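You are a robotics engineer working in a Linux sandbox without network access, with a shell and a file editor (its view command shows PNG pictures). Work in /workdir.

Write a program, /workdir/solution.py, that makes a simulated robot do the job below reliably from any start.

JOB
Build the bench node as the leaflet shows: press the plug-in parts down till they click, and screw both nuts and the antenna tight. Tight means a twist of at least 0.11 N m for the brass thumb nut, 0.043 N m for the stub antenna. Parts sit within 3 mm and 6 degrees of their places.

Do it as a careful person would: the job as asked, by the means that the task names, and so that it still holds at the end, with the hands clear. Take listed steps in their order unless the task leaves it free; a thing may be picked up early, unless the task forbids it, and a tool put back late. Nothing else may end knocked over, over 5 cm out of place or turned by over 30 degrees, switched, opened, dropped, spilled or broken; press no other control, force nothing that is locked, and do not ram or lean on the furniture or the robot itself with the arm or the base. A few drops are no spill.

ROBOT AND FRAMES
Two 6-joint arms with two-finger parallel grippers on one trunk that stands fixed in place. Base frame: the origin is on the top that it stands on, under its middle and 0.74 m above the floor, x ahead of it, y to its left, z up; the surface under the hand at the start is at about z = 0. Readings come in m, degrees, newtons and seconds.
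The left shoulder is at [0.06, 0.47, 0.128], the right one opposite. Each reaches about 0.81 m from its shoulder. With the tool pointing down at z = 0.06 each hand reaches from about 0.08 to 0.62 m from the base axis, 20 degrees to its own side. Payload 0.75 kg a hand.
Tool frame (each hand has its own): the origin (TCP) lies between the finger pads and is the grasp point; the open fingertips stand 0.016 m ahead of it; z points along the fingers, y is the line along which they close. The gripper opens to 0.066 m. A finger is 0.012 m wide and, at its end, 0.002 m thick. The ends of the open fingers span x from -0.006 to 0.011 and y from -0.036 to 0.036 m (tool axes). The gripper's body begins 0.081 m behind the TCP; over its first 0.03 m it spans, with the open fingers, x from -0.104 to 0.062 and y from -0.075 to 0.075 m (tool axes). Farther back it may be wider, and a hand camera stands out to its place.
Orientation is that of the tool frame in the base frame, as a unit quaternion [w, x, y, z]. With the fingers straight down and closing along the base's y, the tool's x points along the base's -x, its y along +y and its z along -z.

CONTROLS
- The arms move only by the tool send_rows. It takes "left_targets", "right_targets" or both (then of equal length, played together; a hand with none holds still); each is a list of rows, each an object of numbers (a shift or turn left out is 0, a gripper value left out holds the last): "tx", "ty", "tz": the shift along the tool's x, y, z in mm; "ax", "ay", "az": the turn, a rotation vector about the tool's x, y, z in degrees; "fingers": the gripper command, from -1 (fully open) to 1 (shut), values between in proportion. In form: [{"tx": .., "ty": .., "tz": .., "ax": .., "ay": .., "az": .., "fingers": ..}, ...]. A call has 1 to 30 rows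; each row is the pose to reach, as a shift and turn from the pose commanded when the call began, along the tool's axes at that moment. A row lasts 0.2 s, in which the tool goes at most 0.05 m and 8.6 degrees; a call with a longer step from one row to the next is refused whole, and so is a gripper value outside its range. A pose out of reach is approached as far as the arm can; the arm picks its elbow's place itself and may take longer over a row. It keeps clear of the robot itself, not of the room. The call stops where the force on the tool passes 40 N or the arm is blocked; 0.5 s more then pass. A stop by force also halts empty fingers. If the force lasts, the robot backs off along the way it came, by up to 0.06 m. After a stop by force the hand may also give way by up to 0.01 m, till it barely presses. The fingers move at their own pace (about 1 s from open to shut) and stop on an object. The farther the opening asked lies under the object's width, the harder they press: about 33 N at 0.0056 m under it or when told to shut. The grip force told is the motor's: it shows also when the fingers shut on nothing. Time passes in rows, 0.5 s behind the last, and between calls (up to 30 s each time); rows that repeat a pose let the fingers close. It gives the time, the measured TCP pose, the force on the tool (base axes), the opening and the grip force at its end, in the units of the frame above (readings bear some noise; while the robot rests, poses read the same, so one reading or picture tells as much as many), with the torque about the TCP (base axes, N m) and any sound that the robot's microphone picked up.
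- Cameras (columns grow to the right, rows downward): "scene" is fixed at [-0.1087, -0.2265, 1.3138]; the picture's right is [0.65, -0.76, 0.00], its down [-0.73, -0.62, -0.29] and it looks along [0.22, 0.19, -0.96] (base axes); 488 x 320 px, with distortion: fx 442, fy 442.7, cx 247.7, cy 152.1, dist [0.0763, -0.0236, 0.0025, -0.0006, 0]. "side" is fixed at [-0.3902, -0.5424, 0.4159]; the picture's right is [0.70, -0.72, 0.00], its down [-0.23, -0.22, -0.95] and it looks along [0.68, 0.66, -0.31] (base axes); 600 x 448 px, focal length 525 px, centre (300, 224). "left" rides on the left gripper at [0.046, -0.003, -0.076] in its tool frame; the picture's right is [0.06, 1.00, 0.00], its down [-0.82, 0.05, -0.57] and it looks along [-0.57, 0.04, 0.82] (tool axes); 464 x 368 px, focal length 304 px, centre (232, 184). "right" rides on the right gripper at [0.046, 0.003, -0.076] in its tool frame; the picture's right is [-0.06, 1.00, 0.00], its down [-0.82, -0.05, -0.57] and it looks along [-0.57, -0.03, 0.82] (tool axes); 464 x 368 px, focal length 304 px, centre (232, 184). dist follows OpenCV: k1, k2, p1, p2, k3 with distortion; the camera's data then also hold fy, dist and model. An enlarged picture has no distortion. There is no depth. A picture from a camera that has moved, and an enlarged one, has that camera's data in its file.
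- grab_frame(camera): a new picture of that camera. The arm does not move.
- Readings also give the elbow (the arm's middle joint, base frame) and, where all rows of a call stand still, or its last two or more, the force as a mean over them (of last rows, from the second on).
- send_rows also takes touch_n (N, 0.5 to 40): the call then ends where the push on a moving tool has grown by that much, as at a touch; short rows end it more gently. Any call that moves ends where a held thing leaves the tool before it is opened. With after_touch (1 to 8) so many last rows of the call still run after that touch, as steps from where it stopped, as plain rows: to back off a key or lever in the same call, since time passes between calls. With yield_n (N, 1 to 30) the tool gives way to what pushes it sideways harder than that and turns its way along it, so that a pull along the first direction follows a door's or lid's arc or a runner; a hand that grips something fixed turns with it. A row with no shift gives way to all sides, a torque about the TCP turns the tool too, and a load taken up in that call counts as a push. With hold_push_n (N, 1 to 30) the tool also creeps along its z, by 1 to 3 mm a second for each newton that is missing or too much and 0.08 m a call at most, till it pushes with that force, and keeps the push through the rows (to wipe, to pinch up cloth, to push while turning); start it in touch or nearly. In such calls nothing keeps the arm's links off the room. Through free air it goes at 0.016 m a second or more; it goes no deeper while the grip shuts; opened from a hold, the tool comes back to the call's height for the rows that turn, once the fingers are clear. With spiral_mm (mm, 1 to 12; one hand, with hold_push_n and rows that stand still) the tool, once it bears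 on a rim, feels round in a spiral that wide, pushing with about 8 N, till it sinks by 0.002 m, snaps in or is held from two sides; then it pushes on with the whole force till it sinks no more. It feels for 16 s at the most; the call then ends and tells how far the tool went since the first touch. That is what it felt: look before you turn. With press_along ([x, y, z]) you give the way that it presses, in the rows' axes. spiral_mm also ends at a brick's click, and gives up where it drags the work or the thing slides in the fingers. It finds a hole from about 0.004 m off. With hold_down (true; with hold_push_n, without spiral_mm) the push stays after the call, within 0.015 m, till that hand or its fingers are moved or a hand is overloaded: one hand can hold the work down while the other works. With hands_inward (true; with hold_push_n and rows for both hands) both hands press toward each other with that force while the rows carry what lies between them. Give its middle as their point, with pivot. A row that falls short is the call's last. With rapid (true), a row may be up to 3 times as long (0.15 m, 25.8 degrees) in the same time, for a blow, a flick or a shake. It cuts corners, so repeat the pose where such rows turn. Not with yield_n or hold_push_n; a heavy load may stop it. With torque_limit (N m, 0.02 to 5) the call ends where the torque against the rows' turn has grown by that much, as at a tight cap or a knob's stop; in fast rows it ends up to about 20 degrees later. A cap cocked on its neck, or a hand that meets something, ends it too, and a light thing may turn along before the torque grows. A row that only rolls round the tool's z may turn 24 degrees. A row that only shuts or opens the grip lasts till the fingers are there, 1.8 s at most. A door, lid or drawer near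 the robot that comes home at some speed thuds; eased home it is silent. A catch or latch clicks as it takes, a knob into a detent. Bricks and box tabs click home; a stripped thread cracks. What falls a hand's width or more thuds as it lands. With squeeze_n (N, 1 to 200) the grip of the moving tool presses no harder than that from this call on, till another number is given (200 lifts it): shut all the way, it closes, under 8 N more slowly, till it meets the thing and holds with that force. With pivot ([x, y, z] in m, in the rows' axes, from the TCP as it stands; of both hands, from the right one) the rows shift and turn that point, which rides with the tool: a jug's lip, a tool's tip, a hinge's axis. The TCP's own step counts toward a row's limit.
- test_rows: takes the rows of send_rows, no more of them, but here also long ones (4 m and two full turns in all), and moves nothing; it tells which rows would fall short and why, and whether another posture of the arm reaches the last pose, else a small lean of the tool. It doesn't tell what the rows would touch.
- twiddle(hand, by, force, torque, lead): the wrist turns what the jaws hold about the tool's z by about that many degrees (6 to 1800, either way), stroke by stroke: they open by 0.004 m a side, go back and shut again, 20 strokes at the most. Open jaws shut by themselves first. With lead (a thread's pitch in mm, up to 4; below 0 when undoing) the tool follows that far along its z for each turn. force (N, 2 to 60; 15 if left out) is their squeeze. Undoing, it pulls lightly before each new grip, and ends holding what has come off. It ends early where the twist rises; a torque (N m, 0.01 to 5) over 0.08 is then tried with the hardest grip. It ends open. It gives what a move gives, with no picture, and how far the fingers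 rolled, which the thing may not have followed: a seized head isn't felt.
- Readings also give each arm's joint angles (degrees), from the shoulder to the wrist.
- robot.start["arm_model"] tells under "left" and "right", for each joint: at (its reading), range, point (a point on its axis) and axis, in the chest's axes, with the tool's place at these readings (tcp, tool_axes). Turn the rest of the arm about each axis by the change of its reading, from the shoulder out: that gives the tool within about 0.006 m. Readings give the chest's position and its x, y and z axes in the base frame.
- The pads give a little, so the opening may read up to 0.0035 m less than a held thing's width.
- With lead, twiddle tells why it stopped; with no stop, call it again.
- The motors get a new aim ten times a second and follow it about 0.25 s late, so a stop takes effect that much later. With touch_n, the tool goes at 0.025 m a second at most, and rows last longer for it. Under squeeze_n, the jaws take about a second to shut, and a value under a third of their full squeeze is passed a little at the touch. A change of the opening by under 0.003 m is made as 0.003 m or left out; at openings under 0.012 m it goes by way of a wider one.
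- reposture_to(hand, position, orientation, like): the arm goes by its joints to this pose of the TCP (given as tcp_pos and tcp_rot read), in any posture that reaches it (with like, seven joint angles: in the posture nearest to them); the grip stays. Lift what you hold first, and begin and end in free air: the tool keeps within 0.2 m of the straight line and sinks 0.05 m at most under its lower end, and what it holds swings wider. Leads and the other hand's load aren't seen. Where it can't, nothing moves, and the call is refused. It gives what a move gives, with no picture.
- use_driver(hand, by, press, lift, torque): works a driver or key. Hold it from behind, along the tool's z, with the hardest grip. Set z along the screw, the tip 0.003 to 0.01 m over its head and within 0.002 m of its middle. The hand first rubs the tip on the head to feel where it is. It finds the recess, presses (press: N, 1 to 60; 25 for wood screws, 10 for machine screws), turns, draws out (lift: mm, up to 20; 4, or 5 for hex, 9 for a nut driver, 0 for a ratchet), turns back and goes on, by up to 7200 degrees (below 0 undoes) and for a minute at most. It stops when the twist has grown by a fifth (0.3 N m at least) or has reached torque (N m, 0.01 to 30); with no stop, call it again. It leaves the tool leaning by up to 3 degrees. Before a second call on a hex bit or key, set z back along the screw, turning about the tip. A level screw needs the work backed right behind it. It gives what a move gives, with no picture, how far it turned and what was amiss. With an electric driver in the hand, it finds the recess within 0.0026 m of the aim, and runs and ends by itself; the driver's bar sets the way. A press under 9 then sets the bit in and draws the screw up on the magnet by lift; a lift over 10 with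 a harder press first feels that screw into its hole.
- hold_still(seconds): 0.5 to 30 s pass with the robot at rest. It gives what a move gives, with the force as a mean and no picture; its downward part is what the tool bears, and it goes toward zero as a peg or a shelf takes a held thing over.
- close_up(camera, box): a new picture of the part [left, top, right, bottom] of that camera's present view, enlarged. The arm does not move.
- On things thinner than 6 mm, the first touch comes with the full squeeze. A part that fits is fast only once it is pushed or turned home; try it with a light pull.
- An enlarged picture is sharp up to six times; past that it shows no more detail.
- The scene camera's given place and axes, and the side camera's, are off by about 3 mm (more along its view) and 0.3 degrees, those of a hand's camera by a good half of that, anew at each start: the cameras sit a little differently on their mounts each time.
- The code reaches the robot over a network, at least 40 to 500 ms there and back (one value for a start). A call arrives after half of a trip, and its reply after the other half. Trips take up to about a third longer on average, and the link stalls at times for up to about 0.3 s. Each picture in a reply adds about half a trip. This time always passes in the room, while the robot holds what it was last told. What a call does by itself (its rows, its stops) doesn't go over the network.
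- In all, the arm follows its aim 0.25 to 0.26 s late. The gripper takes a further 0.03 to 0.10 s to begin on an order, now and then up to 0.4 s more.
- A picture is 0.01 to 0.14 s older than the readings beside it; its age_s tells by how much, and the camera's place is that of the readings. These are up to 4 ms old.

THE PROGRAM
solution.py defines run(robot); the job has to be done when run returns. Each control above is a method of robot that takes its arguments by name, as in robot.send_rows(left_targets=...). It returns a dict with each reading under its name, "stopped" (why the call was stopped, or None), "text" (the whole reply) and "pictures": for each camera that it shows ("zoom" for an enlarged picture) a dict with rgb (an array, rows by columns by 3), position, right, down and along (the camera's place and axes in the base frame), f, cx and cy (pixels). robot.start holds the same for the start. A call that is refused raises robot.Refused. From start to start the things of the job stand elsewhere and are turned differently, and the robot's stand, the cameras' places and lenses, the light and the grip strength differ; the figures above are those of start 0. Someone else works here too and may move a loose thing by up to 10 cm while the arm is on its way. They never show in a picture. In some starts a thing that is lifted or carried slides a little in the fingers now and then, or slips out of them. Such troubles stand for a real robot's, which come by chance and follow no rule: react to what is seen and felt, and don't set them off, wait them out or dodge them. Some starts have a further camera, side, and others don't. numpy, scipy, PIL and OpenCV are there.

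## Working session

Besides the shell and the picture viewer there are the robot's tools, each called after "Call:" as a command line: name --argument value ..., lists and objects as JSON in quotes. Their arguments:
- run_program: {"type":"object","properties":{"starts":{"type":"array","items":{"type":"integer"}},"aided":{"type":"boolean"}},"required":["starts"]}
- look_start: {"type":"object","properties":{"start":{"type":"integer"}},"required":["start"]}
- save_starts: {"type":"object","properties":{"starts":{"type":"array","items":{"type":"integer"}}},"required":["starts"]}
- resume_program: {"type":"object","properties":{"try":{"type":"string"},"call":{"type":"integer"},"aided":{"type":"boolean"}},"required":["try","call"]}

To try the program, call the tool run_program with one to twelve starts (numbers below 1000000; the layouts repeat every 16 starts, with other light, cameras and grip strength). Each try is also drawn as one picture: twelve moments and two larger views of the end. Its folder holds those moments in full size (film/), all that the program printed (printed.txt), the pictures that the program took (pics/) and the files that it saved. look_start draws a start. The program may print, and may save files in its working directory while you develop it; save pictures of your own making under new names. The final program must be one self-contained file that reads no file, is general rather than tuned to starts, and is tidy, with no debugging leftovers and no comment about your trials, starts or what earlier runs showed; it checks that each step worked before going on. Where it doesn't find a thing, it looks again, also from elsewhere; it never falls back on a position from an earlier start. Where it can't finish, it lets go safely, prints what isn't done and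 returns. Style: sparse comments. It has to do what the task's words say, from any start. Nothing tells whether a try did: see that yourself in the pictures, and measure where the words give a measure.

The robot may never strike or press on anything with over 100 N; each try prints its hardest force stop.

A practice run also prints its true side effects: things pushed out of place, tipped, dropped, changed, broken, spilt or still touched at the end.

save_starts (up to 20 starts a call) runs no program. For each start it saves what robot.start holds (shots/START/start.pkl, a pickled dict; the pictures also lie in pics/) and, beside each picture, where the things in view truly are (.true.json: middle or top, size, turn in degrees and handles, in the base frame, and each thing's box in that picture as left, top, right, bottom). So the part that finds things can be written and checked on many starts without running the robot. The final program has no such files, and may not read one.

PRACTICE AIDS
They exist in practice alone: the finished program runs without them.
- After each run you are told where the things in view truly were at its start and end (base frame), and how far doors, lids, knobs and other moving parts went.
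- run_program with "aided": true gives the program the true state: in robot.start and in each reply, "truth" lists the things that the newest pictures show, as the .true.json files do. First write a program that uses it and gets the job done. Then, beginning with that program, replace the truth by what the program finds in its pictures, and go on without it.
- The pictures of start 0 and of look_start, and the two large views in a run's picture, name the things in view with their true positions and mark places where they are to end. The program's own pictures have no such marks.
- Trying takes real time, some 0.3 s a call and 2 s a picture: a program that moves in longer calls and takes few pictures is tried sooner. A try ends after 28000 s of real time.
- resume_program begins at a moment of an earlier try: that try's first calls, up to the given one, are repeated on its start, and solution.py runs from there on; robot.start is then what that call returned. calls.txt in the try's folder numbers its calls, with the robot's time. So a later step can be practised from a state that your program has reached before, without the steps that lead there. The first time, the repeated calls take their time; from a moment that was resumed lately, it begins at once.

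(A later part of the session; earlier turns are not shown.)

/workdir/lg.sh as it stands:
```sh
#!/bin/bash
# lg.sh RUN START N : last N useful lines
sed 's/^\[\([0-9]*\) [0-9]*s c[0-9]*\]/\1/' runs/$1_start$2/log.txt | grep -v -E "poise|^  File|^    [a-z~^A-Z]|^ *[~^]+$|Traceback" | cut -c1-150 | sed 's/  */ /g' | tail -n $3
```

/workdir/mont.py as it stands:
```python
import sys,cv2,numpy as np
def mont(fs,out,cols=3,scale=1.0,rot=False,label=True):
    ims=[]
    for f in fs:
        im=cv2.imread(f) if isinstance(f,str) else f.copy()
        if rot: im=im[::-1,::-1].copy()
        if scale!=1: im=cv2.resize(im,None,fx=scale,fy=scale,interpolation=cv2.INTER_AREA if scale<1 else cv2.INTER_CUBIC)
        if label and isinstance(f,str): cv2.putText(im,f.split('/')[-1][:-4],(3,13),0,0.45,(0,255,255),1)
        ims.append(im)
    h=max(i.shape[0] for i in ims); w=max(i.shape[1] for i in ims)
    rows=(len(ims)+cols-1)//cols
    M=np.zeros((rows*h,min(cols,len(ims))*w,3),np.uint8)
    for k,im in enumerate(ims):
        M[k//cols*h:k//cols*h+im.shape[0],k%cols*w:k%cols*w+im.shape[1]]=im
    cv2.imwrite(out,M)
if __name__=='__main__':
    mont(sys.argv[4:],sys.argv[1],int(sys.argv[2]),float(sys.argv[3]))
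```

```bash
cd /workdir && ./lg.sh 025 3 5000 | grep -E "=====|TROUBLE|plan " | cut -c1-120 | head -50; ./lg.sh 025 3 5000 | sed -n '/===== fan/,/TROUBLE/p' | cut -c1-130 | head -75
```

```text
91 ===== computer board
93 plan chassis right final True cost 0.03 0.03 lean 8.13 w 3
118 plan computer board right final True cost 0.04 0.21 lean 0.68 w 58
154 ===== cooler
157 plan cooler left final False cost 0.01 1.41 lean 1.33 w 28
177 plan cooler right final True cost 0.00 0.08 lean 1.17 w 20
210 ===== spacer
213 plan spacer left final False cost 0.00 1.43 lean 0.27 w 12
235 plan spacer right final True cost 0.00 0.00 lean 0.15 w 12
279 ===== spacer
281 plan spacer right final True cost 0.00 0.00 lean 0.37 w 12
320 ===== controller board
322 plan controller board right final True cost 0.31 0.00 lean 21.33 w 25
361 ===== nut
363 plan nut right final True cost 0.00 0.05 lean 0.48 w 20
459 ===== nut
463 plan nut right final True cost 0.00 0.02 lean 0.13 w 20
561 ===== three-pole plug
563 plan three-pole plug right final False cost 0.05 6.05 lean 0.37 w 16.60
584 plan three-pole plug right final False cost 1.17 2.99 lean 37.92 w 16.60
603 plan three-pole plug right final True cost 0.00 0.01 lean 0.49 w 16.60
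617 TROUBLE the node is not where it was
631 plan three-pole plug right final True cost 0.00 0.00 lean 0.99 w 12
665 ===== four-pole plug
667 plan four-pole plug right final False cost 1.18 3.16 lean 37.85 w 21.60
690 plan four-pole plug right final True cost 0.00 0.00 lean 0.55 w 12
732 ===== radio
734 plan radio right final True cost 0.27 0.21 lean 7.05 w 24
767 ===== fan
769 plan fan right final True cost 0.00 0.20 lean 0.49 w 36
898 TROUBLE the fan found no way into its seat
910 plan fan right final True cost 0.47 1.01 lean 13.84 w 36
1030 TROUBLE the fan found no way into its seat
1043 plan fan right final False cost 0.25 1.65 lean 22.17 w 36
1063 plan fan right final True cost 0.00 0.00 lean 0.04 w 36
1179 TROUBLE the fan found no way into its seat
1191 plan fan right final True cost 0.00 0.00 lean 1.53 w 36
1306 TROUBLE the fan found no way into its seat
1318 plan fan right final True cost 0.00 0.02 lean 0.54 w 36
1436 TROUBLE the fan found no way into its seat
1448 plan fan right final True cost 0.29 0.99 lean 23.72 w 36
1541 TROUBLE the fan found no way into its seat
1553 plan fan right final True cost 0.26 1.01 lean 22.37 w 36
1662 TROUBLE the fan found no way into its seat
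1674 plan fan left final False cost 0.03 1.24 lean 7.67 w 36
1699 plan fan left final False cost 0.03 1.23 lean 7.15 w 36
1721 plan fan left final False cost 0.03 1.23 lean 7.25 w 36
1743 plan fan left final False cost 0.03 1.23 lean 7.21 w 36
1762 plan fan left final False cost 0.03 1.23 lean 7.20 w 36
1784 plan fan left final False cost 0.03 1.23 lean 7.16 w 36
767 ===== fan
769 #182 inspect fan sup 0.83 len 206 d [-1.64 -1.35 -0.13] [-0.17 0.44 90.08]
769 plan fan right final True cost 0.00 0.20 lean 0.49 w 36
771 #183 check fan sup 0.73 len 203 d [-0.01 0.21 -0.08] [0.23 0.23 0.03]
773 #184 check fan sup 0.79 len 200 d [-0.48 0.08 -0.09] [ 0.34 0.56 -0.01]
779 pick miss [-1.05 -0.53 -0.4 ] force [-5.3 -5.4 0.2]
780 gripped fan 34.80 36 32.40 force [-2.76 -3.02 1. ] moved [-1.03 -0.6 -0.41]
782 #185 hold fan sup 0.78 len 177 d [-0.03 -0.06 0.37] [0.07 0.05 0.07]
784 #186 hold fan sup 0.74 len 176 d [ 0.02 0.01 -0.29] [-0.02 1.22 -0.01]
785 #187 check node sup 0.70 len 742 d [ 0.53 -0.19 0.77] [-0.19 1.1 -0.28]
788 #188 hold fan sup 0.66 len 177 d [-0.05 0.04 0.29] [ 0.24 -2.55 0.21]
789 #189 check node sup 0.70 len 581 d [-0.25 0.18 0.17] [-0.03 -0.38 -0.03]
790 hover [0. 0.] [-0.21 0.8 3.23] [0.55 0.01 0.07] [-1.5 -1.4 0.7]
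791 dip [ 0.79 0.37 -1.14] [-0.8 -2.7 0.1]
792 dip [ 0.54 0.43 -1.24] [-1.7 -4.4 6.3]
793 dip [ 0.52 0.61 -1.24] [-1.6 -2.9 5.9]
794 #190 hold fan sup 0.59 len 177 d [ 0.05 0. -0.04] [ 0.09 -0.3 0.09]
795 #191 check node sup 0.70 len 589 d [-0.15 -0.21 -0.41] [-0.05 0.17 0.15]
795 dipped [ 0.49 0.88 -0.8 ] [-1.6 -2.9 5.9]
796 lowered [0.44 1.05 4.18] [-1.5 -5.5 12.5]
797 push 8 [0.46 1.08 4.18] [ 0.09 1.12 10.76]
798 push 14 [0.38 1.19 4.06] [ 0.75 2.34 16.2 ]
802 hover [ 0. -0.25] [-0.58 0.89 3.6 ] [ 0.51 -0.31 0.29] [-1.1 -0.6 0.3]
803 dip [ 0.13 -0.05 -0.69] [-0.5 -1.6 2.9]
804 dip [ 0.23 0.21 -0.84] [-2.9 -4.5 6.2]
805 dip [ 0.19 0.38 -0.83] [-1.5 -4.3 7.3]
806 #192 hold fan sup 0.59 len 177 d [-0. 0. -0.06] [ 0.04 -0.34 0. ]
807 #193 check node sup 0.71 len 638 d [ 0.09 0.23 -0.02] [ 0.07 -0.04 -0.01]
807 dipped [ 0.29 0.23 -0.76] [-1.5 -4.3 7.3]
808 lowered [0.26 0.33 4.12] [-0.6 -4.8 14.1]
809 push 8 [0.22 0.67 4.09] [ 0.48 2.47 12.35]
810 push 14 [0.3 0.56 4.17] [ 0.38 2.41 15.5 ]
814 hover [-0.25 -0.5 ] [-1.02 0.18 2.9 ] [ 0.48 -0.28 0.28] [-1. -3.7 -0.2]
815 dip [-0.44 -0.15 -0.98] [-0.4 -2.2 0.5]
816 dip [-0.52 -0.22 -0.98] [-1.9 -4.1 7.1]
817 dip [-0.67 -0. -0.99] [ 0. -5.4 10.3]
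818 #194 hold fan sup 0.60 len 177 d [-0.01 0.01 -0.07] [ 0.06 -0.55 -0.04]
819 #195 check node sup 0.73 len 636 d [-0.17 -0.31 -0.03] [-0.08 0.08 -0.01]
819 dipped [-0.77 0.41 -0.88] [ 0. -5.4 10.3]
820 lowered [-1.18 1.19 4.22] [-2.2 -6.4 11.5]
821 push 8 [-1.11 1.22 4.17] [ 1.12 1.19 12.23]
822 push 14 [-0.98 1.28 4.19] [ 0.74 2.7 17.04]
825 hover [ 0. -0.75] [-0.3 0.04 3.06] [ 0.57 -0.16 0.03] [-0.9 -0.3 -0.5]
826 dip [ 0.53 -1.68 -1.5 ] [-1.6 -0.5 4.4]
827 dip [ 0.49 -1.75 -1.56] [0. 0.4 9.9]
828 dip [ 0.49 -1.75 -1.56] [-0.6 -0.6 11.4]
829 #196 hold fan sup 0.60 len 177 d [ 0.06 -0.02 -0.12] [ 0.07 -0.22 0.05]
830 #197 check node sup 0.74 len 666 d [0.17 0.2 0.12] [ 0.04 -0.04 -0.03]
830 dipped [ 0.54 -2.02 -1.57] [-0.6 -0.6 11.4]
831 lowered [ 0.4 -2.01 3.35] [-0.7 -2.5 14.2]
832 push 8 [ 0.36 -2.07 3.28] [ 1.28 1.6 12.12]
833 push 14 [ 0.53 -1.93 3.18] [ 1.26 3.12 17.79]
835 push 20 [ 0.6 -1.96 3.24] [ 1.09 4.81 21.91]
836 push 26 [ 0.71 -1.91 3.29] [ 1.87 5.36 25.19]
837 push 31 [ 0.82 -2.02 3.12] [ 2.28 6.78 34.09]
840 hover [-0.25 -0.75] [-0.29 0.09 3.05] [ 0.48 -0.19 -0.25] [-1.5 -3.5 -0.6]
841 dip [ 0.05 -1.03 -1.37] [-1.8 -3.8 2.2]
842 dip [-0.2 -1.27 -1.63] [-2.7 -4.3 4.2]
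843 dip [-0.11 -1.34 -1.79] [-1.9 -4.5 4.4]
844 #198 hold fan sup 0.57 len 177 d [-0. -0.01 -0.04] [ 0.06 0.57 -0.02]
845 #199 check node sup 0.70 len 655 d [-0.02 -0.01 -0.02] [-0.01 0.07 0.06]
845 dipped [-0.09 -1.41 -1.74] [-1.9 -4.5 4.4]
846 lowered [-0.18 -1.42 3.21] [-2.6 -7.2 13.3]
847 push 8 [-0.18 -1.42 3.21] [ 0.31 1.93 13.69]
848 push 14 [-0.03 -1.45 3.06] [ 1.35 3.15 17.68]
850 push 20 [-0.07 -1.37 3.17] [ 2.36 4.91 21.57]
851 push 26 [ 0.16 -1.45 3.13] [ 2.08 5.39 25.46]
852 push 31 [ 0.21 -1.57 3.16] [ 2.69 7.98 31.38]
855 hover [-0.25 -0.5 ] [-0.73 0.08 3.31] [ 0.23 -0.4 -0.18] [-0.7 -3.7 0.2]
856 dip [-0.65 0.01 -0.57] [-0.8 -0.6 0.5]
857 dip [-0.63 0.27 -0.8 ] [-1.6 -4.7 6.9]
858 dip [-0.64 0.38 -0.73] [-1.5 -4.9 6.3]
859 #200 hold fan sup 0.60 len 177 d [-0.04 -0. 0.04] [-0.03 0.2 -0. ]
860 #201 check node sup 0.67 len 638 d [-0.13 0.12 -0.11] [ 0.05 0. -0.05]
860 dipped [-0.48 0.38 -0.67] [-1.5 -4.9 6.3]
```

```bash
cd /workdir && d=runs/025_start3/dbg; python3 mont.py /tmp/m.png 4 1 $d/182* $d/184* $d/185* $d/186* $d/187* $d/190* $d/191* $d/198*
```

```text
(no output)
```

View /tmp/m.png

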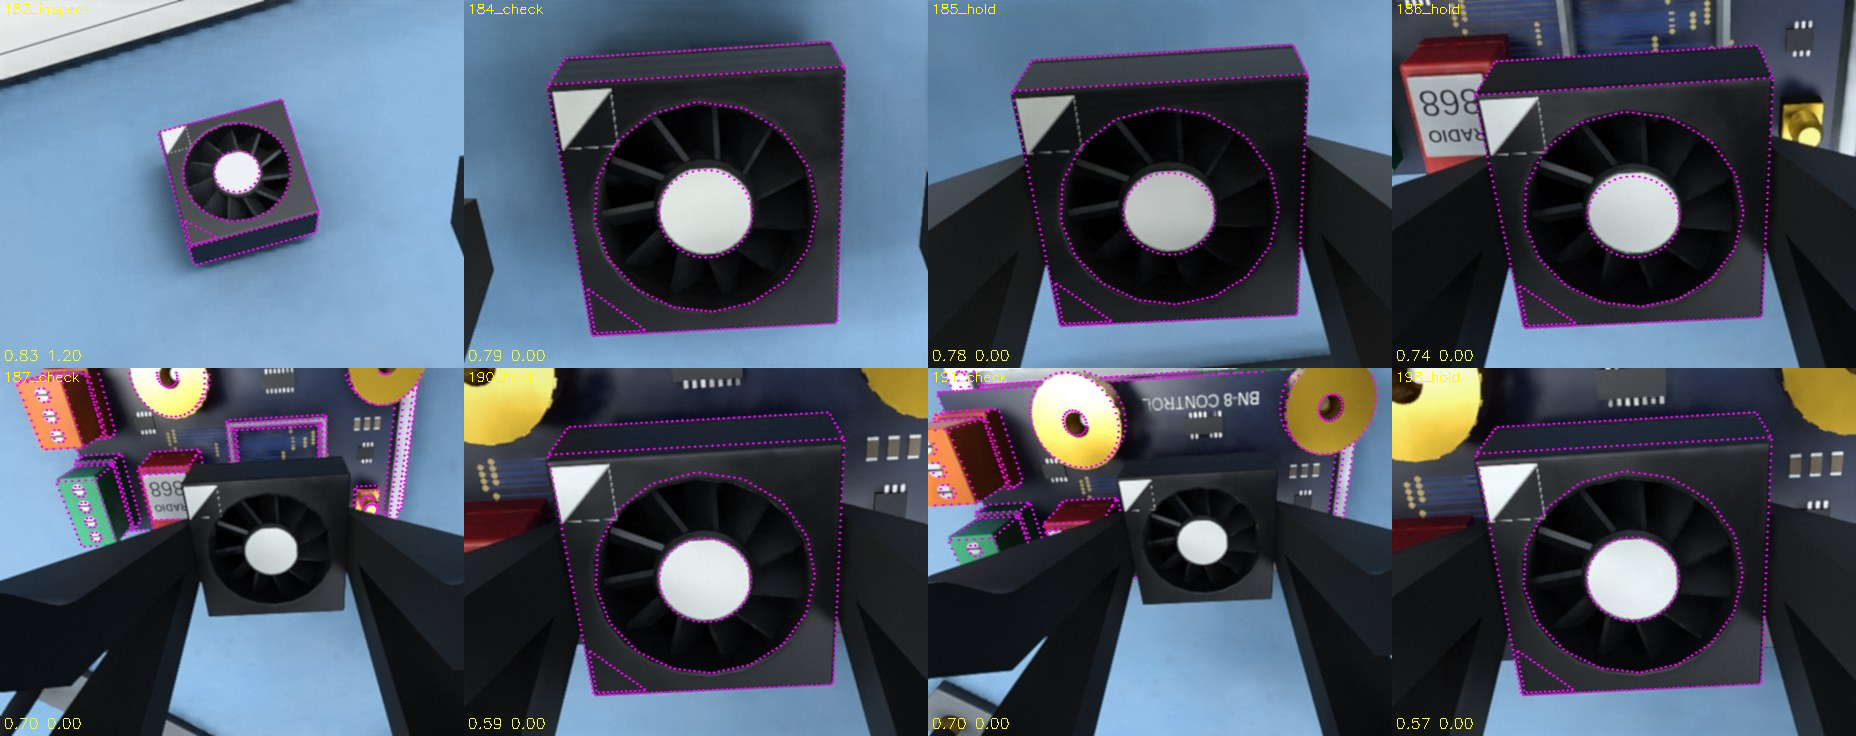

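```bash
cd /workdir && for s in 0 3 4 6 7 8; do echo "--- $s"; ./lg.sh 025 $s 5000 | grep -A1 -E "stroke (snug|resisted True)" | grep -E "stroke|check" | cut -c1-110; ./lg.sh 025 $s 5000 | awk '/stroke (snug|resisted True)/{f=1} f&&/check node/{print "     ",$0; f=0}' | cut -c1-110; done
```

```text
--- 0
386 stroke resisted True 34.68 [-1.81 0.82 -0.29] 17.40
390 #94 check node sup 0.70 len 780 d [ 1.56 0.37 -0.35] [ 0.05 0.35 -1.07]
397 stroke snug resisted True -166.11 [ 0.13 -0.05 -0.03] 18.80
401 checkpoint 6 call 401
509 stroke resisted True 11.77 [-0.68 -0.24 -0.25] 17.40
513 #117 check node sup 0.82 len 1044 d [ 0.46 0.28 -0.28] [-0.06 0.04 -0.05]
518 stroke snug resisted True -160.71 [ 0.14 -0.39 -0.23] 17.40
522 checkpoint 7 call 522
844 stroke resisted True -82.40 [-0.13 0.39 0.79] 10.10
848 #194 check node sup 0.77 len 568 d [-0.49 -0.18 -0.08] [-0.01 0.07 -0.18]
854 stroke snug resisted True -158.61 [ 0.09 -0.22 0.7 ] 10.40
      390 #94 check node sup 0.70 len 780 d [ 1.56 0.37 -0.35] [ 0.05 0.35 -1.07]
      443 #106 check node sup 0.81 len 1085 d [-0.68 0.23 0.22] [-0.14 0.04 0.58]
      513 #117 check node sup 0.82 len 1044 d [ 0.46 0.28 -0.28] [-0.06 0.04 -0.05]
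      559 #128 check node sup 0.78 len 918 d [0.44 0.6 0.13] [-0.21 -0.33 0.38]
      848 #194 check node sup 0.77 len 568 d [-0.49 -0.18 -0.08] [-0.01 0.07 -0.18]
--- 3
444 stroke resisted True -5.48 [ 2. -1.76 -0.42] 18.90
448 #106 check node sup 0.72 len 397 d [ 0.46 0.13 -0.12] [ 0. -0.25 1.02]
455 stroke snug resisted True -143.58 [ 0.08 -0.51 -0.77] 17.70
459 checkpoint 6 call 459
545 stroke resisted True 2.30 [ 1.42 -0.48 -0.62] 17.70
549 #124 check node sup 0.18 len 676 d [-1.4 8.51 -0.06] [0.01 0.65 0.19]
557 stroke snug resisted True -157.80 [ 0.62 -0.11 -0.81] 17.30
561 checkpoint 7 call 561
      448 #106 check node sup 0.72 len 397 d [ 0.46 0.13 -0.12] [ 0. -0.25 1.02]
      478 #113 check node sup 0.80 len 895 d [-0.19 0.76 -0.16] [-0.08 0.23 0.38]
      549 #124 check node sup 0.18 len 676 d [-1.4 8.51 -0.06] [0.01 0.65 0.19]
      616 #140 check node sup 0.18 len 1148 d [10.69 12.29 -0.28] [-0.04 0.5 0.29]
--- 4
471 stroke resisted True 6.34 [-0.11 0.38 -0.07] 17.40
475 #106 check node sup 0.84 len 664 d [-0.13 0.93 -0.01] [-0.15 0.08 0.27]
484 stroke snug resisted True -146.51 [-0.41 -0.1 -0.22] 17.70
488 checkpoint 6 call 488
573 stroke resisted True -3.76 [ 0.38 3.14 -0.78] 17.70
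577 #123 check node sup 0.77 len 1006 d [-0.49 1.11 -0.07] [-0.2 -0.11 0.33]
583 stroke snug resisted True -150.27 [-0.62 -0.51 -1.92] 18.70
587 checkpoint 7 call 587
890 stroke resisted True -71.89 [ 0.55 -0.42 0.01] 10.10
894 #198 check node sup 0.73 len 645 d [ 0.39 -0.39 -0.14] [-0.01 0.04 0.18]
905 stroke snug resisted True -150.02 [-0.64 -0.66 -0.92] 10.40
      475 #106 check node sup 0.84 len 664 d [-0.13 0.93 -0.01] [-0.15 0.08 0.27]
      508 #112 check node sup 0.85 len 1030 d [ 0.79 -0.58 -0.07] [-0.59 -0.07 0.97]
      577 #123 check node sup 0.77 len 1006 d [-0.49 1.11 -0.07] [-0.2 -0.11 0.33]
      643 #139 check node sup 0.84 len 983 d [ 0.46 -0.05 0.1 ] [ 0.51 0.4 -0.14]
      894 #198 check node sup 0.73 len 645 d [ 0.39 -0.39 -0.14] [-0.01 0.04 0.18]
--- 6
477 stroke resisted True -2.30 [-3.14 2.99 -0.21] 17.70
481 #110 check node sup 0.65 len 780 d [-0.76 2.56 -0.05] [ 0.06 0.39 -1.83]
487 stroke snug resisted True -163.77 [-0.03 -0.09 0.06] 18.50
491 checkpoint 6 call 491
649 stroke resisted True 5.30 [-4.01 1.69 -0.58] 17.70
653 #144 check node sup 0.61 len 1065 d [-2.35 0.09 -0.52] [ 0.25 0.28 -2.58]
660 stroke snug resisted True -156.22 [ 0.32 0.14 -0.54] 17.70
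664 checkpoint 7 call 664
1043 stroke resisted True -83.10 [ 0.6 -0.06 -0.29] 10.40
1047 #241 check node sup 0.72 len 792 d [0.8 0.09 0.06] [ 0.15 0.02 -0.13]
1050 stroke snug resisted True -159.50 [ 0.2 -0.13 -0.19] 10.10
      481 #110 check node sup 0.65 len 780 d [-0.76 2.56 -0.05] [ 0.06 0.39 -1.83]
      579 #133 check node sup 0.74 len 1055 d [-0.18 0.23 0.24] [-0.15 -0.04 0.47]
      653 #144 check node sup 0.61 len 1065 d [-2.35 0.09 -0.52] [ 0.25 0.28 -2.58]
      702 #155 check node sup 0.76 len 1050 d [0.27 0.58 0.45] [ 0.26 -0.88 0.38]
      1047 #241 check node sup 0.72 len 792 d [0.8 0.09 0.06] [ 0.15 0.02 -0.13]
--- 7
417 stroke resisted True 10.49 [-1.25 -2.6 -0.7 ] 18.90
421 #97 check node sup 0.81 len 334 d [-0.05 -1.06 -0.18] [-0.44 0.57 1.47]
432 stroke snug resisted True -156.20 [-0.48 -0.27 -0.12] 18.90
436 checkpoint 6 call 436
586 stroke resisted True 16.80 [-0.49 1.44 -0.43] 17.40
590 #119 check node sup 0.82 len 893 d [-1.83 -0.1 -0.01] [ 0.07 -0.05 -0.05]
597 stroke snug resisted True -154.20 [ 0.04 0.51 -0.74] 17.70
601 checkpoint 7 call 601
949 stroke resisted True -49.18 [ 1.01 0.81 -0.41] 10.50
953 #203 check node sup 0.80 len 599 d [ 0.27 0.92 -0.01] [-0.07 -0.07 0.14]
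959 stroke snug resisted True -160.20 [-0.37 -0.05 -0. ] 10.50
      421 #97 check node sup 0.81 len 334 d [-0.05 -1.06 -0.18] [-0.44 0.57 1.47]
      524 #108 check node sup 0.84 len 680 d [ 1.76 -1.07 0.24] [-0.67 -0.1 0.04]
      590 #119 check node sup 0.82 len 893 d [-1.83 -0.1 -0.01] [ 0.07 -0.05 -0.05]
      656 #135 check node sup 0.79 len 1315 d [ 0.35 0.41 -0.03] [ 0.43 -0.86 0.66]
      953 #203 check node sup 0.80 len 599 d [ 0.27 0.92 -0.01] [-0.07 -0.07 0.14]
--- 8
376 stroke resisted True 1.83 [ 0.73 -0.89 -0.58] 18.70
380 #93 check node sup 0.79 len 402 d [ 0.58 0.5 -0.1 ] [-0.07 0.01 0.13]
386 stroke snug resisted True -140.09 [-0.43 1.36 -0.69] 17.60
390 checkpoint 6 call 390
496 stroke resisted True 5.60 [ 0.68 -0.01 -0.37] 17.60
500 #115 check node sup 0.82 len 691 d [-0.11 0.12 -0.16] [0.05 0.01 0.55]
509 stroke snug resisted True -153.49 [ 0.08 0.31 -0.28] 17.60
513 checkpoint 7 call 513
855 stroke resisted True -91.40 [ 2.08 0.57 -0.08] 10.10
859 #196 check node sup 0.79 len 609 d [-0.81 0.33 0.15] [-0.14 -0.02 -0.65]
866 stroke snug resisted True -145.89 [-0.79 0.54 -0.41] 10.30
      380 #93 check node sup 0.79 len 402 d [ 0.58 0.5 -0.1 ] [-0.07 0.01 0.13]
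      432 #104 check node sup 0.84 len 889 d [ 0.42 0.28 -0.17] [-0.41 -0.08 0.73]
      500 #115 check node sup 0.82 len 691 d [-0.11 0.12 -0.16] [0.05 0.01 0.55]
      567 #131 check node sup 0.81 len 1274 d [0.12 0.28 0.48] [-0.36 -0.62 0.27]
      859 #196 check node sup 0.79 len 609 d [-0.81 0.33 0.15] [-0.14 -0.02 -0.65]
```

```bash
cd /workdir && ./lg.sh 025 3 5000 | awk '$1>=478 && $1<=632' | grep -v -E "hold|miss|put " | cut -c1-120; d=runs/025_start3/dbg; python3 mont.py /tmp/m.png 4 1 $d/11[6-9]* $d/12[0-3]*
```

```text
478 #113 check node sup 0.80 len 895 d [-0.19 0.76 -0.16] [-0.08 0.23 0.38]
482 #115 check node sup 0.75 len 702 d [ 0.18 -0.38 0.74] [-0.27 0.02 -0.13]
486 hover [0. 0.] [-1.46 0.66 4.84] [ 0.89 -0.53 -0.1 ] [ 1.7 4. -0.1]
487 dip [ 0.09 -0.39 -0.69] [ 0.3 -0.3 0.9]
488 dip [ 0.47 -0.28 -2.77] [0.4 1. 4.7]
490 #117 check node sup 0.76 len 690 d [-0.46 -0.61 -0.14] [ 0.05 -0.02 -0.23]
490 dipped [-0.22 0.59 -2.55] [0.4 1. 4.7]
492 stroke resisted False 169.21 [ 1.13 -1.58 3.47] 17.70
496 #118 check node sup 0.75 len 676 d [-0.77 -0.03 -0.41] [-0.05 -0.54 1.72]
496 regrip 3.47 [-0.7 0.03 -3.7 ]
500 stroke resisted False 169.30 [ 2.61 -3.07 1.89] 18.50
504 #119 check node sup 0.76 len 670 d [ 0.38 -0.36 0.02] [-0.04 -0.01 -1.95]
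504 regrip 1.89 [-0.96 0.54 0.33]
507 stroke resisted False 169.21 [ 1.35 -1.14 0.54] 17.30
511 #120 check node sup 0.76 len 661 d [-0.25 -0.28 0.11] [ 0.14 0.01 -0.65]
511 regrip 0.54 [-1.46 0.31 1.11]
516 stroke resisted False 169.63 [ 2.98 -1.66 -0.65] 18.70
520 #121 check node sup 0.76 len 655 d [-0.36 0.53 -0.05] [ 0.05 -0.02 1.06]
520 regrip 0 [-0.9 1.32 2.28]
526 stroke resisted False 169.22 [ 3.84 -2.3 -1.24] 17.50
530 #122 check node sup 0.75 len 648 d [-0.9 0.78 0.16] [-0.06 -0.05 1.59]
530 regrip 0 [-0.64 1.29 2.42]
535 stroke resisted False 169.31 [ 2.16 -0.76 -0.93] 18.70
539 #123 check node sup 0.76 len 655 d [-0.29 0.06 -0.11] [ 0.01 0.05 -0.17]
539 regrip 0 [-0.89 0.75 2.14]
545 reply send_rows stopped in row 16 (right hand): the torque grew by the amount asked; the commanded pose is now the m
545 stroke resisted True 2.30 [ 1.42 -0.48 -0.62] 17.70
549 #124 check node sup 0.18 len 676 d [-1.4 8.51 -0.06] [0.01 0.65 0.19]
549 regrip 0 [-2.03 -2.13 0.95]
557 reply send_rows stopped in row 6 (right hand): the torque grew by the amount asked; the commanded pose is now the me
557 stroke snug resisted True -157.80 [ 0.62 -0.11 -0.81] 17.30
561 checkpoint 7 call 561
561 ===== three-pole plug
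563 #125 inspect three-pole plug sup 0.92 len 158 d [ 0.35 -0.72 1.23] [ 0.13 0.26 -0.29]
563 plan three-pole plug right final False cost 0.05 6.05 lean 0.37 w 16.60
566 #126 check three-pole plug sup 0.92 len 159 d [-0.02 0.7 0.7 ] [-0.25 0.07 -0.26]
568 #127 check three-pole plug sup 0.90 len 157 d [ 0.14 -0.11 -0.71] [ 0.15 -0.01 0.01]
573 gripped three-pole plug 15.80 16.60 33.50 force [-1.9 -0.48 0.46] moved [-0.74 -1.22 0.01]
584 #130 check three-pole plug sup 0.92 len 159 d [-0.24 0.03 0.73] [0.07 0.44 0.07]
584 plan three-pole plug right final False cost 1.17 2.99 lean 37.92 w 16.60
586 #131 check three-pole plug sup 0.92 len 158 d [ 0.83 -0.39 0.37] [ 0.14 -0.33 -0.09]
588 #132 check three-pole plug sup 0.90 len 158 d [0.44 0.04 0.56] [ 0.11 -0.03 -0.02]
592 gripped three-pole plug 15.80 16.60 33.30 force [ 0.67 -0.37 2.31] moved [ 0.96 -0.19 1.1 ]
603 #135 check three-pole plug sup 0.93 len 159 d [0.09 0.43 0.54] [ 0.03 -0.49 -0.23]
603 plan three-pole plug right final True cost 0.00 0.01 lean 0.49 w 16.60
605 #136 check three-pole plug sup 0.92 len 110 d [-0.33 0.42 0.76] [0.51 0.48 0.27]
607 #137 check three-pole plug sup 0.91 len 120 d [-0.13 0.03 -0.07] [-0.42 -0.06 0.03]
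611 gripped three-pole plug 15.80 16.60 33.00 force [0.67 0.37 2.38] moved [0.21 0.48 0.86]
616 #140 check node sup 0.18 len 1148 d [10.69 12.29 -0.28] [-0.04 0.5 0.29]
617 #141 check node sup 0.20 len 782 d [ 0.38 26.79 0.61] [ 0.01 0.56 -1.9 ]
617 TROUBLE the node is not where it was
629 #144 check three-pole plug sup 0.83 len 110 d [ 0.17 -0.06 -0.19] [ 0.8 0.4 -0.33]
631 #145 inspect node sup 0.77 len 2304 d [-18.04 5.27 1.79] [ 0.17 0.79 37.4 ]
631 plan three-pole plug right final True cost 0.00 0.00 lean 0.99 w 12
```

View /tmp/m.png

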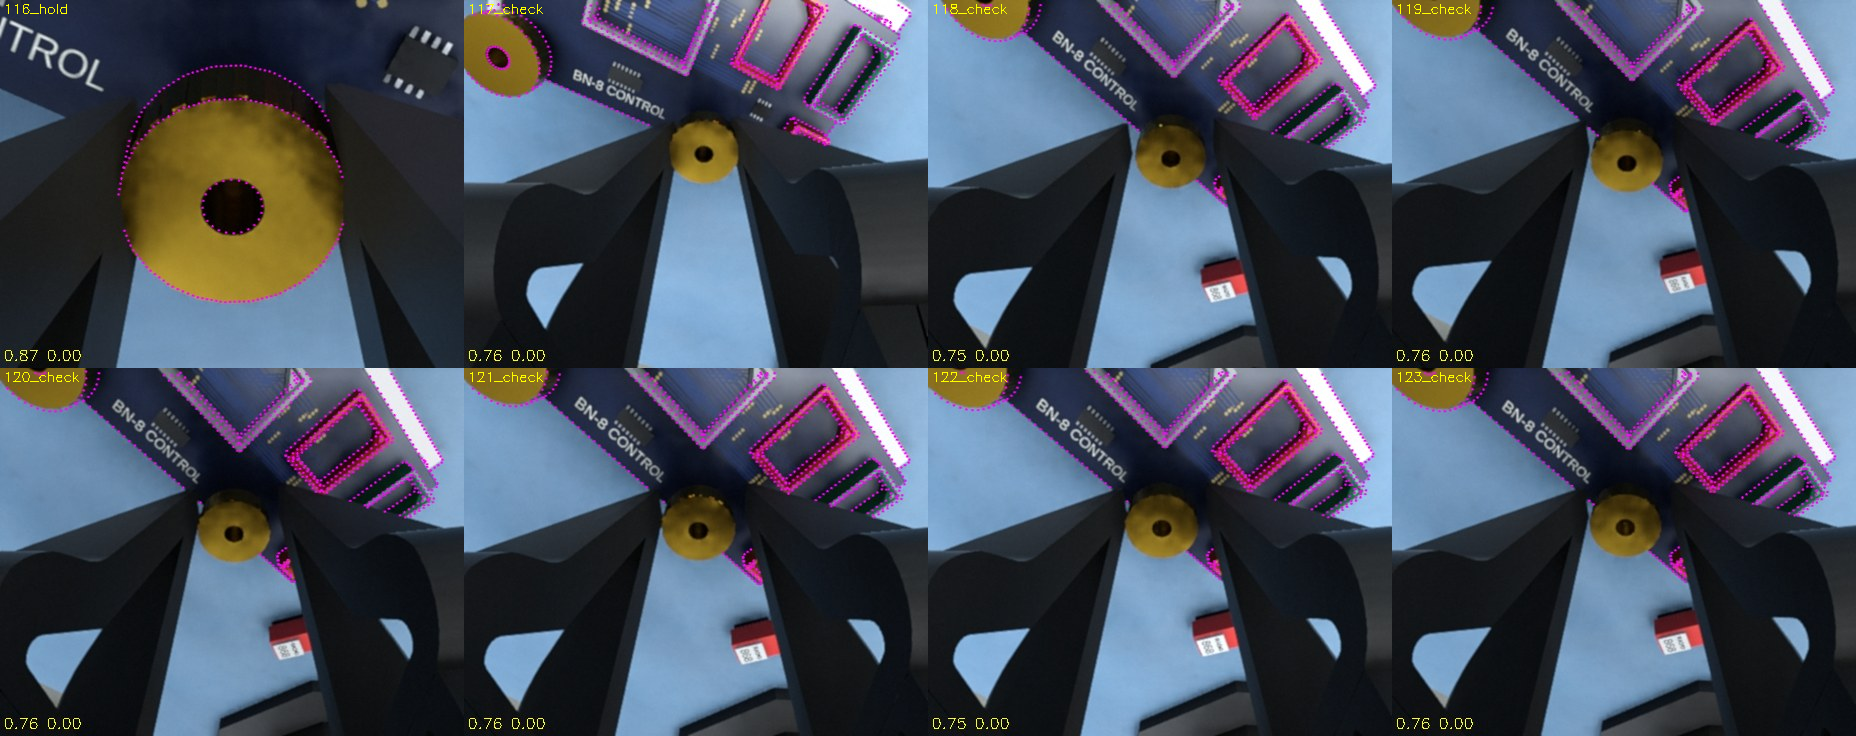

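```bash
cd /workdir && ./lg.sh 025 6 5000 | awk '($1>=283 && $1<=345) || ($1>=491 && $1<=530)' | grep -v -E "miss|put " | cut -c1-125; echo; ./lg.sh 025 6 5000 | awk '$1>=895 && $1<=960' | cut -c1-125
```

```text
283 #69 inspect controller board sup 0.79 len 1354 d [ 0.05 -2.1 2.2 ] [-0.02 0.63 -0.02]
283 plan controller board left final True cost 1.67 1.78 lean 43.39 w 31
287 #70 check node sup 0.73 len 1860 d [ 1.94 0.81 -0.87] [-0.36 0.55 0.18]
289 #71 check node sup 0.77 len 1689 d [ 0.24 -0.31 -0.5 ] [ 0.07 -0.11 0.05]
293 #72 check controller board sup 0.74 len 1059 d [-0.87 2.52 -1.43] [0.18 0.06 0.15]
295 #73 check controller board sup 0.80 len 936 d [ 0.14 0.24 -0.66] [0.04 0.04 0.06]
300 gripped controller board 29.40 31 31.80 force [-0.23 -1.12 2.56] moved [-1.18 -1.31 0.73]
302 #74 hold controller board sup 0.78 len 815 d [0.57 0.08 0.32] [-0.39 0.11 -0.01]
304 reply send_rows stopped in row 21 (left hand): the held thing left the tool; the commanded pose is now the measured one
304 TROUBLE stopped in row 21 (left hand): the held thing left the tool; the commanded pose is now the measured one
307 #75 inspect controller board sup 0.21 len 1339 d [17.69 -4. -6.58] [ 20.75 -2.45 -12.99]
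309 #76 inspect controller board sup 0.25 len 1340 d [24.3 -9.6 0.38] [ 7.49 -18.08 8. ]
310 sweep left 94.00 115.00
315 sweep left 16.00 21.00
320 sweep left 5.00 5.00
324 sighted controller board 1.44 [378.13 -67.35 9.64]
326 #77 inspect controller board sup 0.83 len 1281 d [67.02 11.31 -6.1 ] [24.83 19.1 73.35]
326 plan controller board right final True cost 0.73 0.43 lean 29.17 w 31
329 #78 check node sup 0.70 len 1539 d [-2.69 -0.31 1.46] [ 0.16 -0.23 0.24]
331 #79 check node sup 0.73 len 1549 d [0.32 0.2 0.34] [ 0.12 -0.08 0.11]
334 #80 check controller board sup 0.71 len 1195 d [-0.89 -2.31 3.04] [0.15 0.75 0.31]
336 #81 check controller board sup 0.75 len 917 d [ 0.09 -0.06 -0.24] [ 0.13 -0.28 -0.28]
340 gripped controller board 29.40 31 31.80 force [-3.65 -3.69 1.09] moved [ 0.75 -0.08 -0.28]
342 #82 hold controller board sup 0.83 len 807 d [-0.34 -0.02 0.04] [0.02 0.12 0.3 ]
345 #83 hold controller board sup 0.71 len 858 d [-0.51 -0.09 2.41] [ 0.12 1.08 -0.31]
491 checkpoint 6 call 491
491 ===== nut
493 #111 inspect nut sup 0.90 len 94 d [0.56 1.94 1.45] [-0.5 0.3 -1.5]
493 plan nut right final True cost 0.02 0.02 lean 0.59 w 20
496 #112 check nut sup 0.85 len 92 d [-0.6 -1.78 -0.91] [ 0.3 0.03 -0.7 ]
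498 #113 check nut sup 0.91 len 93 d [ 0.01 -0.17 0.02] [0.02 0.18 0.81]
502 gripped nut 17.70 20 32.00 force [ 0.87 -0.11 2.81] moved [1.06 0.3 0.42]
504 #114 hold nut sup 0.94 len 79 d [-1.16 0.16 0.25] [-0.1 0.09 0.14]
505 reply send_rows stopped in row 9 (right hand): the held thing left the tool; the commanded pose is now the measured one
505 TROUBLE stopped in row 9 (right hand): the held thing left the tool; the commanded pose is now the measured one
510 #115 inspect nut sup 0.37 len 87 d [17.91 14.72 1.05] [-33.67 51.44 60.08]
512 #116 inspect nut sup 0.41 len 94 d [11.92 23.06 3.89] [-51.42 77.57 51.19]
513 sweep right 99.00 115.00
518 sweep right 16.00 16.00
522 sighted nut 1.40 [ 171.33 -251.84 7.57]
524 #117 inspect nut sup 0.77 len 112 d [-22.03 -35.74 0.18] [179.73 -6.96 -0.59]
524 plan nut right final False cost 1.19 8.89 lean 37.80 w 20
526 #118 check nut sup 0.79 len 113 d [-0.04 -0.15 -0.05] [ 0.24 0.15 -2.4 ]
528 #119 check nut sup 0.74 len 110 d [ 0.46 -0.22 0.63] [ 0.03 0.2 -0.33]

896 #203 hold antenna sup 0.88 len 82 d [-0.43 -0.25 -0.19] [-1.44 0.22 0. ]
899 #204 hold antenna sup 0.79 len 82 d [-0.18 0.07 0.27] [ 0.84 0.07 -0.02]
900 #205 check node sup 0.70 len 792 d [-0.04 -0.19 0.52] [ 0.21 -0.23 -0.24]
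903 #206 hold antenna sup 0.80 len 83 d [-0.14 0.03 0.22] [-0.05 0.13 -0. ]
904 #207 check node sup 0.73 len 710 d [ 0.21 0.11 -0.44] [-0.04 0.43 0.02]
905 hover [0. 0.] [-0.18 0.01 1.15] [ 0.27 -0.23 -0.34] [1. 1.6 2.2]
906 dip [-0.16 1.8 -2.96] [-2.4 -2.1 0.3]
907 #208 hold antenna sup 0.85 len 84 d [-0.09 -0.02 0.19] [ 0.05 0.16 -0.01]
908 #209 check node sup 0.66 len 607 d [ 0.13 -0.12 -0.32] [-0.13 -0.2 -0.21]
908 dipped [-0.09 1.58 -3.03] [-2.4 -2.1 0.3]
910 stroke resisted False 109.41 [2.54 1.29 4.1 ] 10.40
914 #210 check node sup 0.74 len 884 d [2.52 0.25 0.12] [0.16 0.41 0.55]
914 regrip 4.10 [ 2.09 0.24 -3.45]
917 miss [-0.1 0.39 0.37] 0.00
917 TROUBLE the fingers missed the antenna
921 #211 check node sup 0.80 len 1054 d [ 0.21 -0.11 0.6 ] [ 0.11 -0.11 0.31]
922 #212 check node sup 0.80 len 1030 d [0.06 0.1 0.25] [0.01 0.03 0.01]
923 #213 height antenna sup 0.31 len 89 d [-0. 0.41 0.12] [ 1.24 -0.82 -0.02]
923 TROUBLE the antenna is not on its seat
925 #214 inspect antenna sup 0.53 len 61 d [-13.76 28.11 -45.12] [ 13.76 -12.67 67.64]
927 #215 inspect antenna sup 0.59 len 146 d [-24.45 2.75 -55.17] [ 74.55 -82.35 -101.9 ]
928 sweep right 97.00 111.00
933 sweep right 14.00 14.00
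937 sighted antenna 1.32 [ 295.47 -235.77 4.88]
939 #216 inspect antenna sup 0.95 len 139 d [ 55.36 -40.6 -65.54] [ 93.36 -4.67 -37.04]
939 plan antenna right final False cost 0.54 7.52 lean 1.65 w 10.80
941 #217 check antenna sup 0.92 len 139 d [ 0.06 -0.01 0.48] [ 0.17 -0.1 -0.06]
943 #218 check antenna sup 0.87 len 138 d [0.13 0.18 0.63] [ 0.3 -0.18 -0.23]
946 pick miss [-0.08 0.35 1.1 ] force [-0.3 -0.4 1.3]
947 gripped antenna 9.90 10.80 31.90 force [-0.98 -0.88 1.43] moved [0.21 0.63 1.44]
949 #219 hold antenna sup 0.94 len 113 d [ 0.04 -0.08 0.84] [ 0.01 -1.43 -0.28]
951 #220 hold antenna sup 0.96 len 114 d [-0.05 -0.01 0.13] [ 0.02 -0.32 0.23]
953 put [ 2.08 1.35 -0.25] [-0.9 -0.2 0.7]
954 put [2.75 1.89 1.33] [0.4 0.5 4.5]
955 put [2.79 1.92 1.37] [-1.7 -1.6 7.1]
959 #221 check antenna sup 0.95 len 141 d [ 0.46 -0.32 -0.61] [ 0.12 0.22 -0.11]
959 plan antenna right final False cost 1.27 3.58 lean 39.25 w 10.80
```

```bash
cd /workdir && grep -E "^\[(59[0-9]|60[0-9]|61[0-9]) " runs/025_start8/log.txt | sed 's/^\[\([0-9]*\) [0-9]*s c[0-9]*\]/\1/' | cut -c1-130; grep -E "^(59[5-9]|60[0-5]) " runs/025_start8/trace.txt | cut -c1-200
```

```text
591 checkpoint 8 call 591
591 ===== four-pole plug
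593 #136 inspect four-pole plug sup 0.79 len 202 d [-1.39 -0.49  1.66] [-0.04 -0.13 -0.15]
593 plan four-pole plug right final False cost 0.14 6.33 lean 0.13 w 21.60
595 #137 check four-pole plug sup 0.91 len 198 d [ 0.57 -0.12 -0.6 ] [ 0.11 -0.41 -0.2 ]
597 #138 check four-pole plug sup 0.89 len 197 d [ 0.11  0.07 -0.49] [ 0.05 -0.25 -0.08]
598    poise 0 [0.12 1.35] 4.81 0.69
599    poise 1 [0.49 1.12] 3.86 1.25
600    poise 2 [0.78 0.84] 3.80 0.44
601    poise 3 [0.82 0.28] 4.17 0.47
605 pick miss [ 0.36 -1.77 -4.11] force [ -5.1 -10.4  11.8]
605 TROUBLE the fingers can't get down round the four-pole plug
609 #139 inspect four-pole plug sup 0.87 len 184 d [0.26 0.01 0.79] [-0.15  0.34  0.02]
609 plan four-pole plug right final False cost 0.43 6.33 lean 0.46 w 21.60
613 #140 check four-pole plug sup 0.84 len 194 d [0.39 1.09 0.22] [-0.45  0.1  -0.  ]
615 #141 check four-pole plug sup 0.86 len 190 d [-0.13 -0.09 -0.9 ] [ 0.16 -0.23  0.01]
616    poise 0 [-0.66  1.74] 3.41 0.59
617    poise 1 [-0.47  0.06] 3.17 0.47
618 pick miss [-0.46 -0.04  0.44] force [-1.  -3.5 -0.1]
619 gripped four-pole plug 20.90 21.60 30.30 force [ 0.33 -0.89  1.1 ] moved [-0.48 -0.73  0.53]
596 r q [ 75.  12. 114.   3.  55.   9.] d [ 0.08  3.14  2.27 -0.27 -5.61  0.47] way [ 1  1  1 -1 -1  1] err [ 0.06  0.31 -0.2  -0.08 -0.06  0.14] mm [ 0.08  1.03 -1.1 ] st [-0.07 -0.1   0.19  0.22 -0.
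598 r q [ 75.  13. 115.   3.  53.  10.] d [ 0.04  1.1   1.05 -0.24 -2.28  0.25] way [ 1  1  1 -1 -1  1] err [ 0.   -0.15  0.03 -0.07 -0.03  0.36] mm [0.22 0.15 0.81] st [-0.07 -0.06  0.17  0.23 -0.26 
599 r q [ 75.  14. 115.   3.  53.  10.] d [ 0.    0.41 -0.24  0.    0.    0.  ] way [ 0  1 -1  0  0  0] err [ 0.02 -0.12  0.02  0.09  0.3   0.58] mm [-0.61 -0.86  0.66] st [-0.07 -0.02  0.16  0.23 -0.
600 r q [ 75.  13. 115.   2.  53.  10.] d [-0.02 -0.22  0.43 -0.03 -0.98 -0.93] way [ 0 -1  1  0 -1  0] err [ 0.13 -0.05  0.   -0.1   0.28  0.53] mm [-0.77 -0.76  0.29] st [-0.07  0.    0.16  0.23 -0.
601 r q [ 75.  13. 115.   3.  52.  10.] d [-0.09  0.   -0.18  0.    0.    0.  ] way [-1  0 -1  0  0  0] err [ 0.02 -0.04  0.15  0.21 -0.1  -0.11] mm [-0.85 -0.4  -0.36] st [-0.08 -0.    0.12  0.23 -0.
602 r q [ 75.  13. 115.   3.  52.  10.] d [0.   0.62 0.   0.   0.   0.  ] way [0 1 0 0 0 0] err [-0.05 -0.6  -0.07  0.01 -0.02  0.13] mm [0.65 1.68 4.09] st [-0.08 -0.    0.12  0.23 -0.35 -0.15  1.36 
603 r q [ 75.  13. 115.   3.  52.  10.] d [0.   0.63 0.   0.   0.   0.  ] way [0 1 0 0 0 0] err [ 0.02 -0.56 -0.03 -0.08  0.02  0.19] mm [0.4  1.21 3.66] st [-0.08 -0.    0.12  0.23 -0.35 -0.15  1.36 
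604 r q [ 75.  13. 115.   3.  53.  10.] d [0.   0.59 0.   0.   0.   0.  ] way [0 1 0 0 0 0] err [ 0.01 -0.56 -0.05  0.07  0.02 -0.01] mm [0.07 1.47 3.79] st [-0.08 -0.    0.12  0.23 -0.35 -0.15  1.36 
605 r q [ 75.  13. 115.   3.  53.  10.] d [0.  0.6 0.  0.  0.  0. ] way [0 1 0 0 0 0] err [-0.02 -0.59 -0.04  0.09  0.05  0.09] mm [0.17 1.32 3.91] st [-0.08 -0.    0.12  0.23 -0.35 -0.15  1.36  0.89 
```

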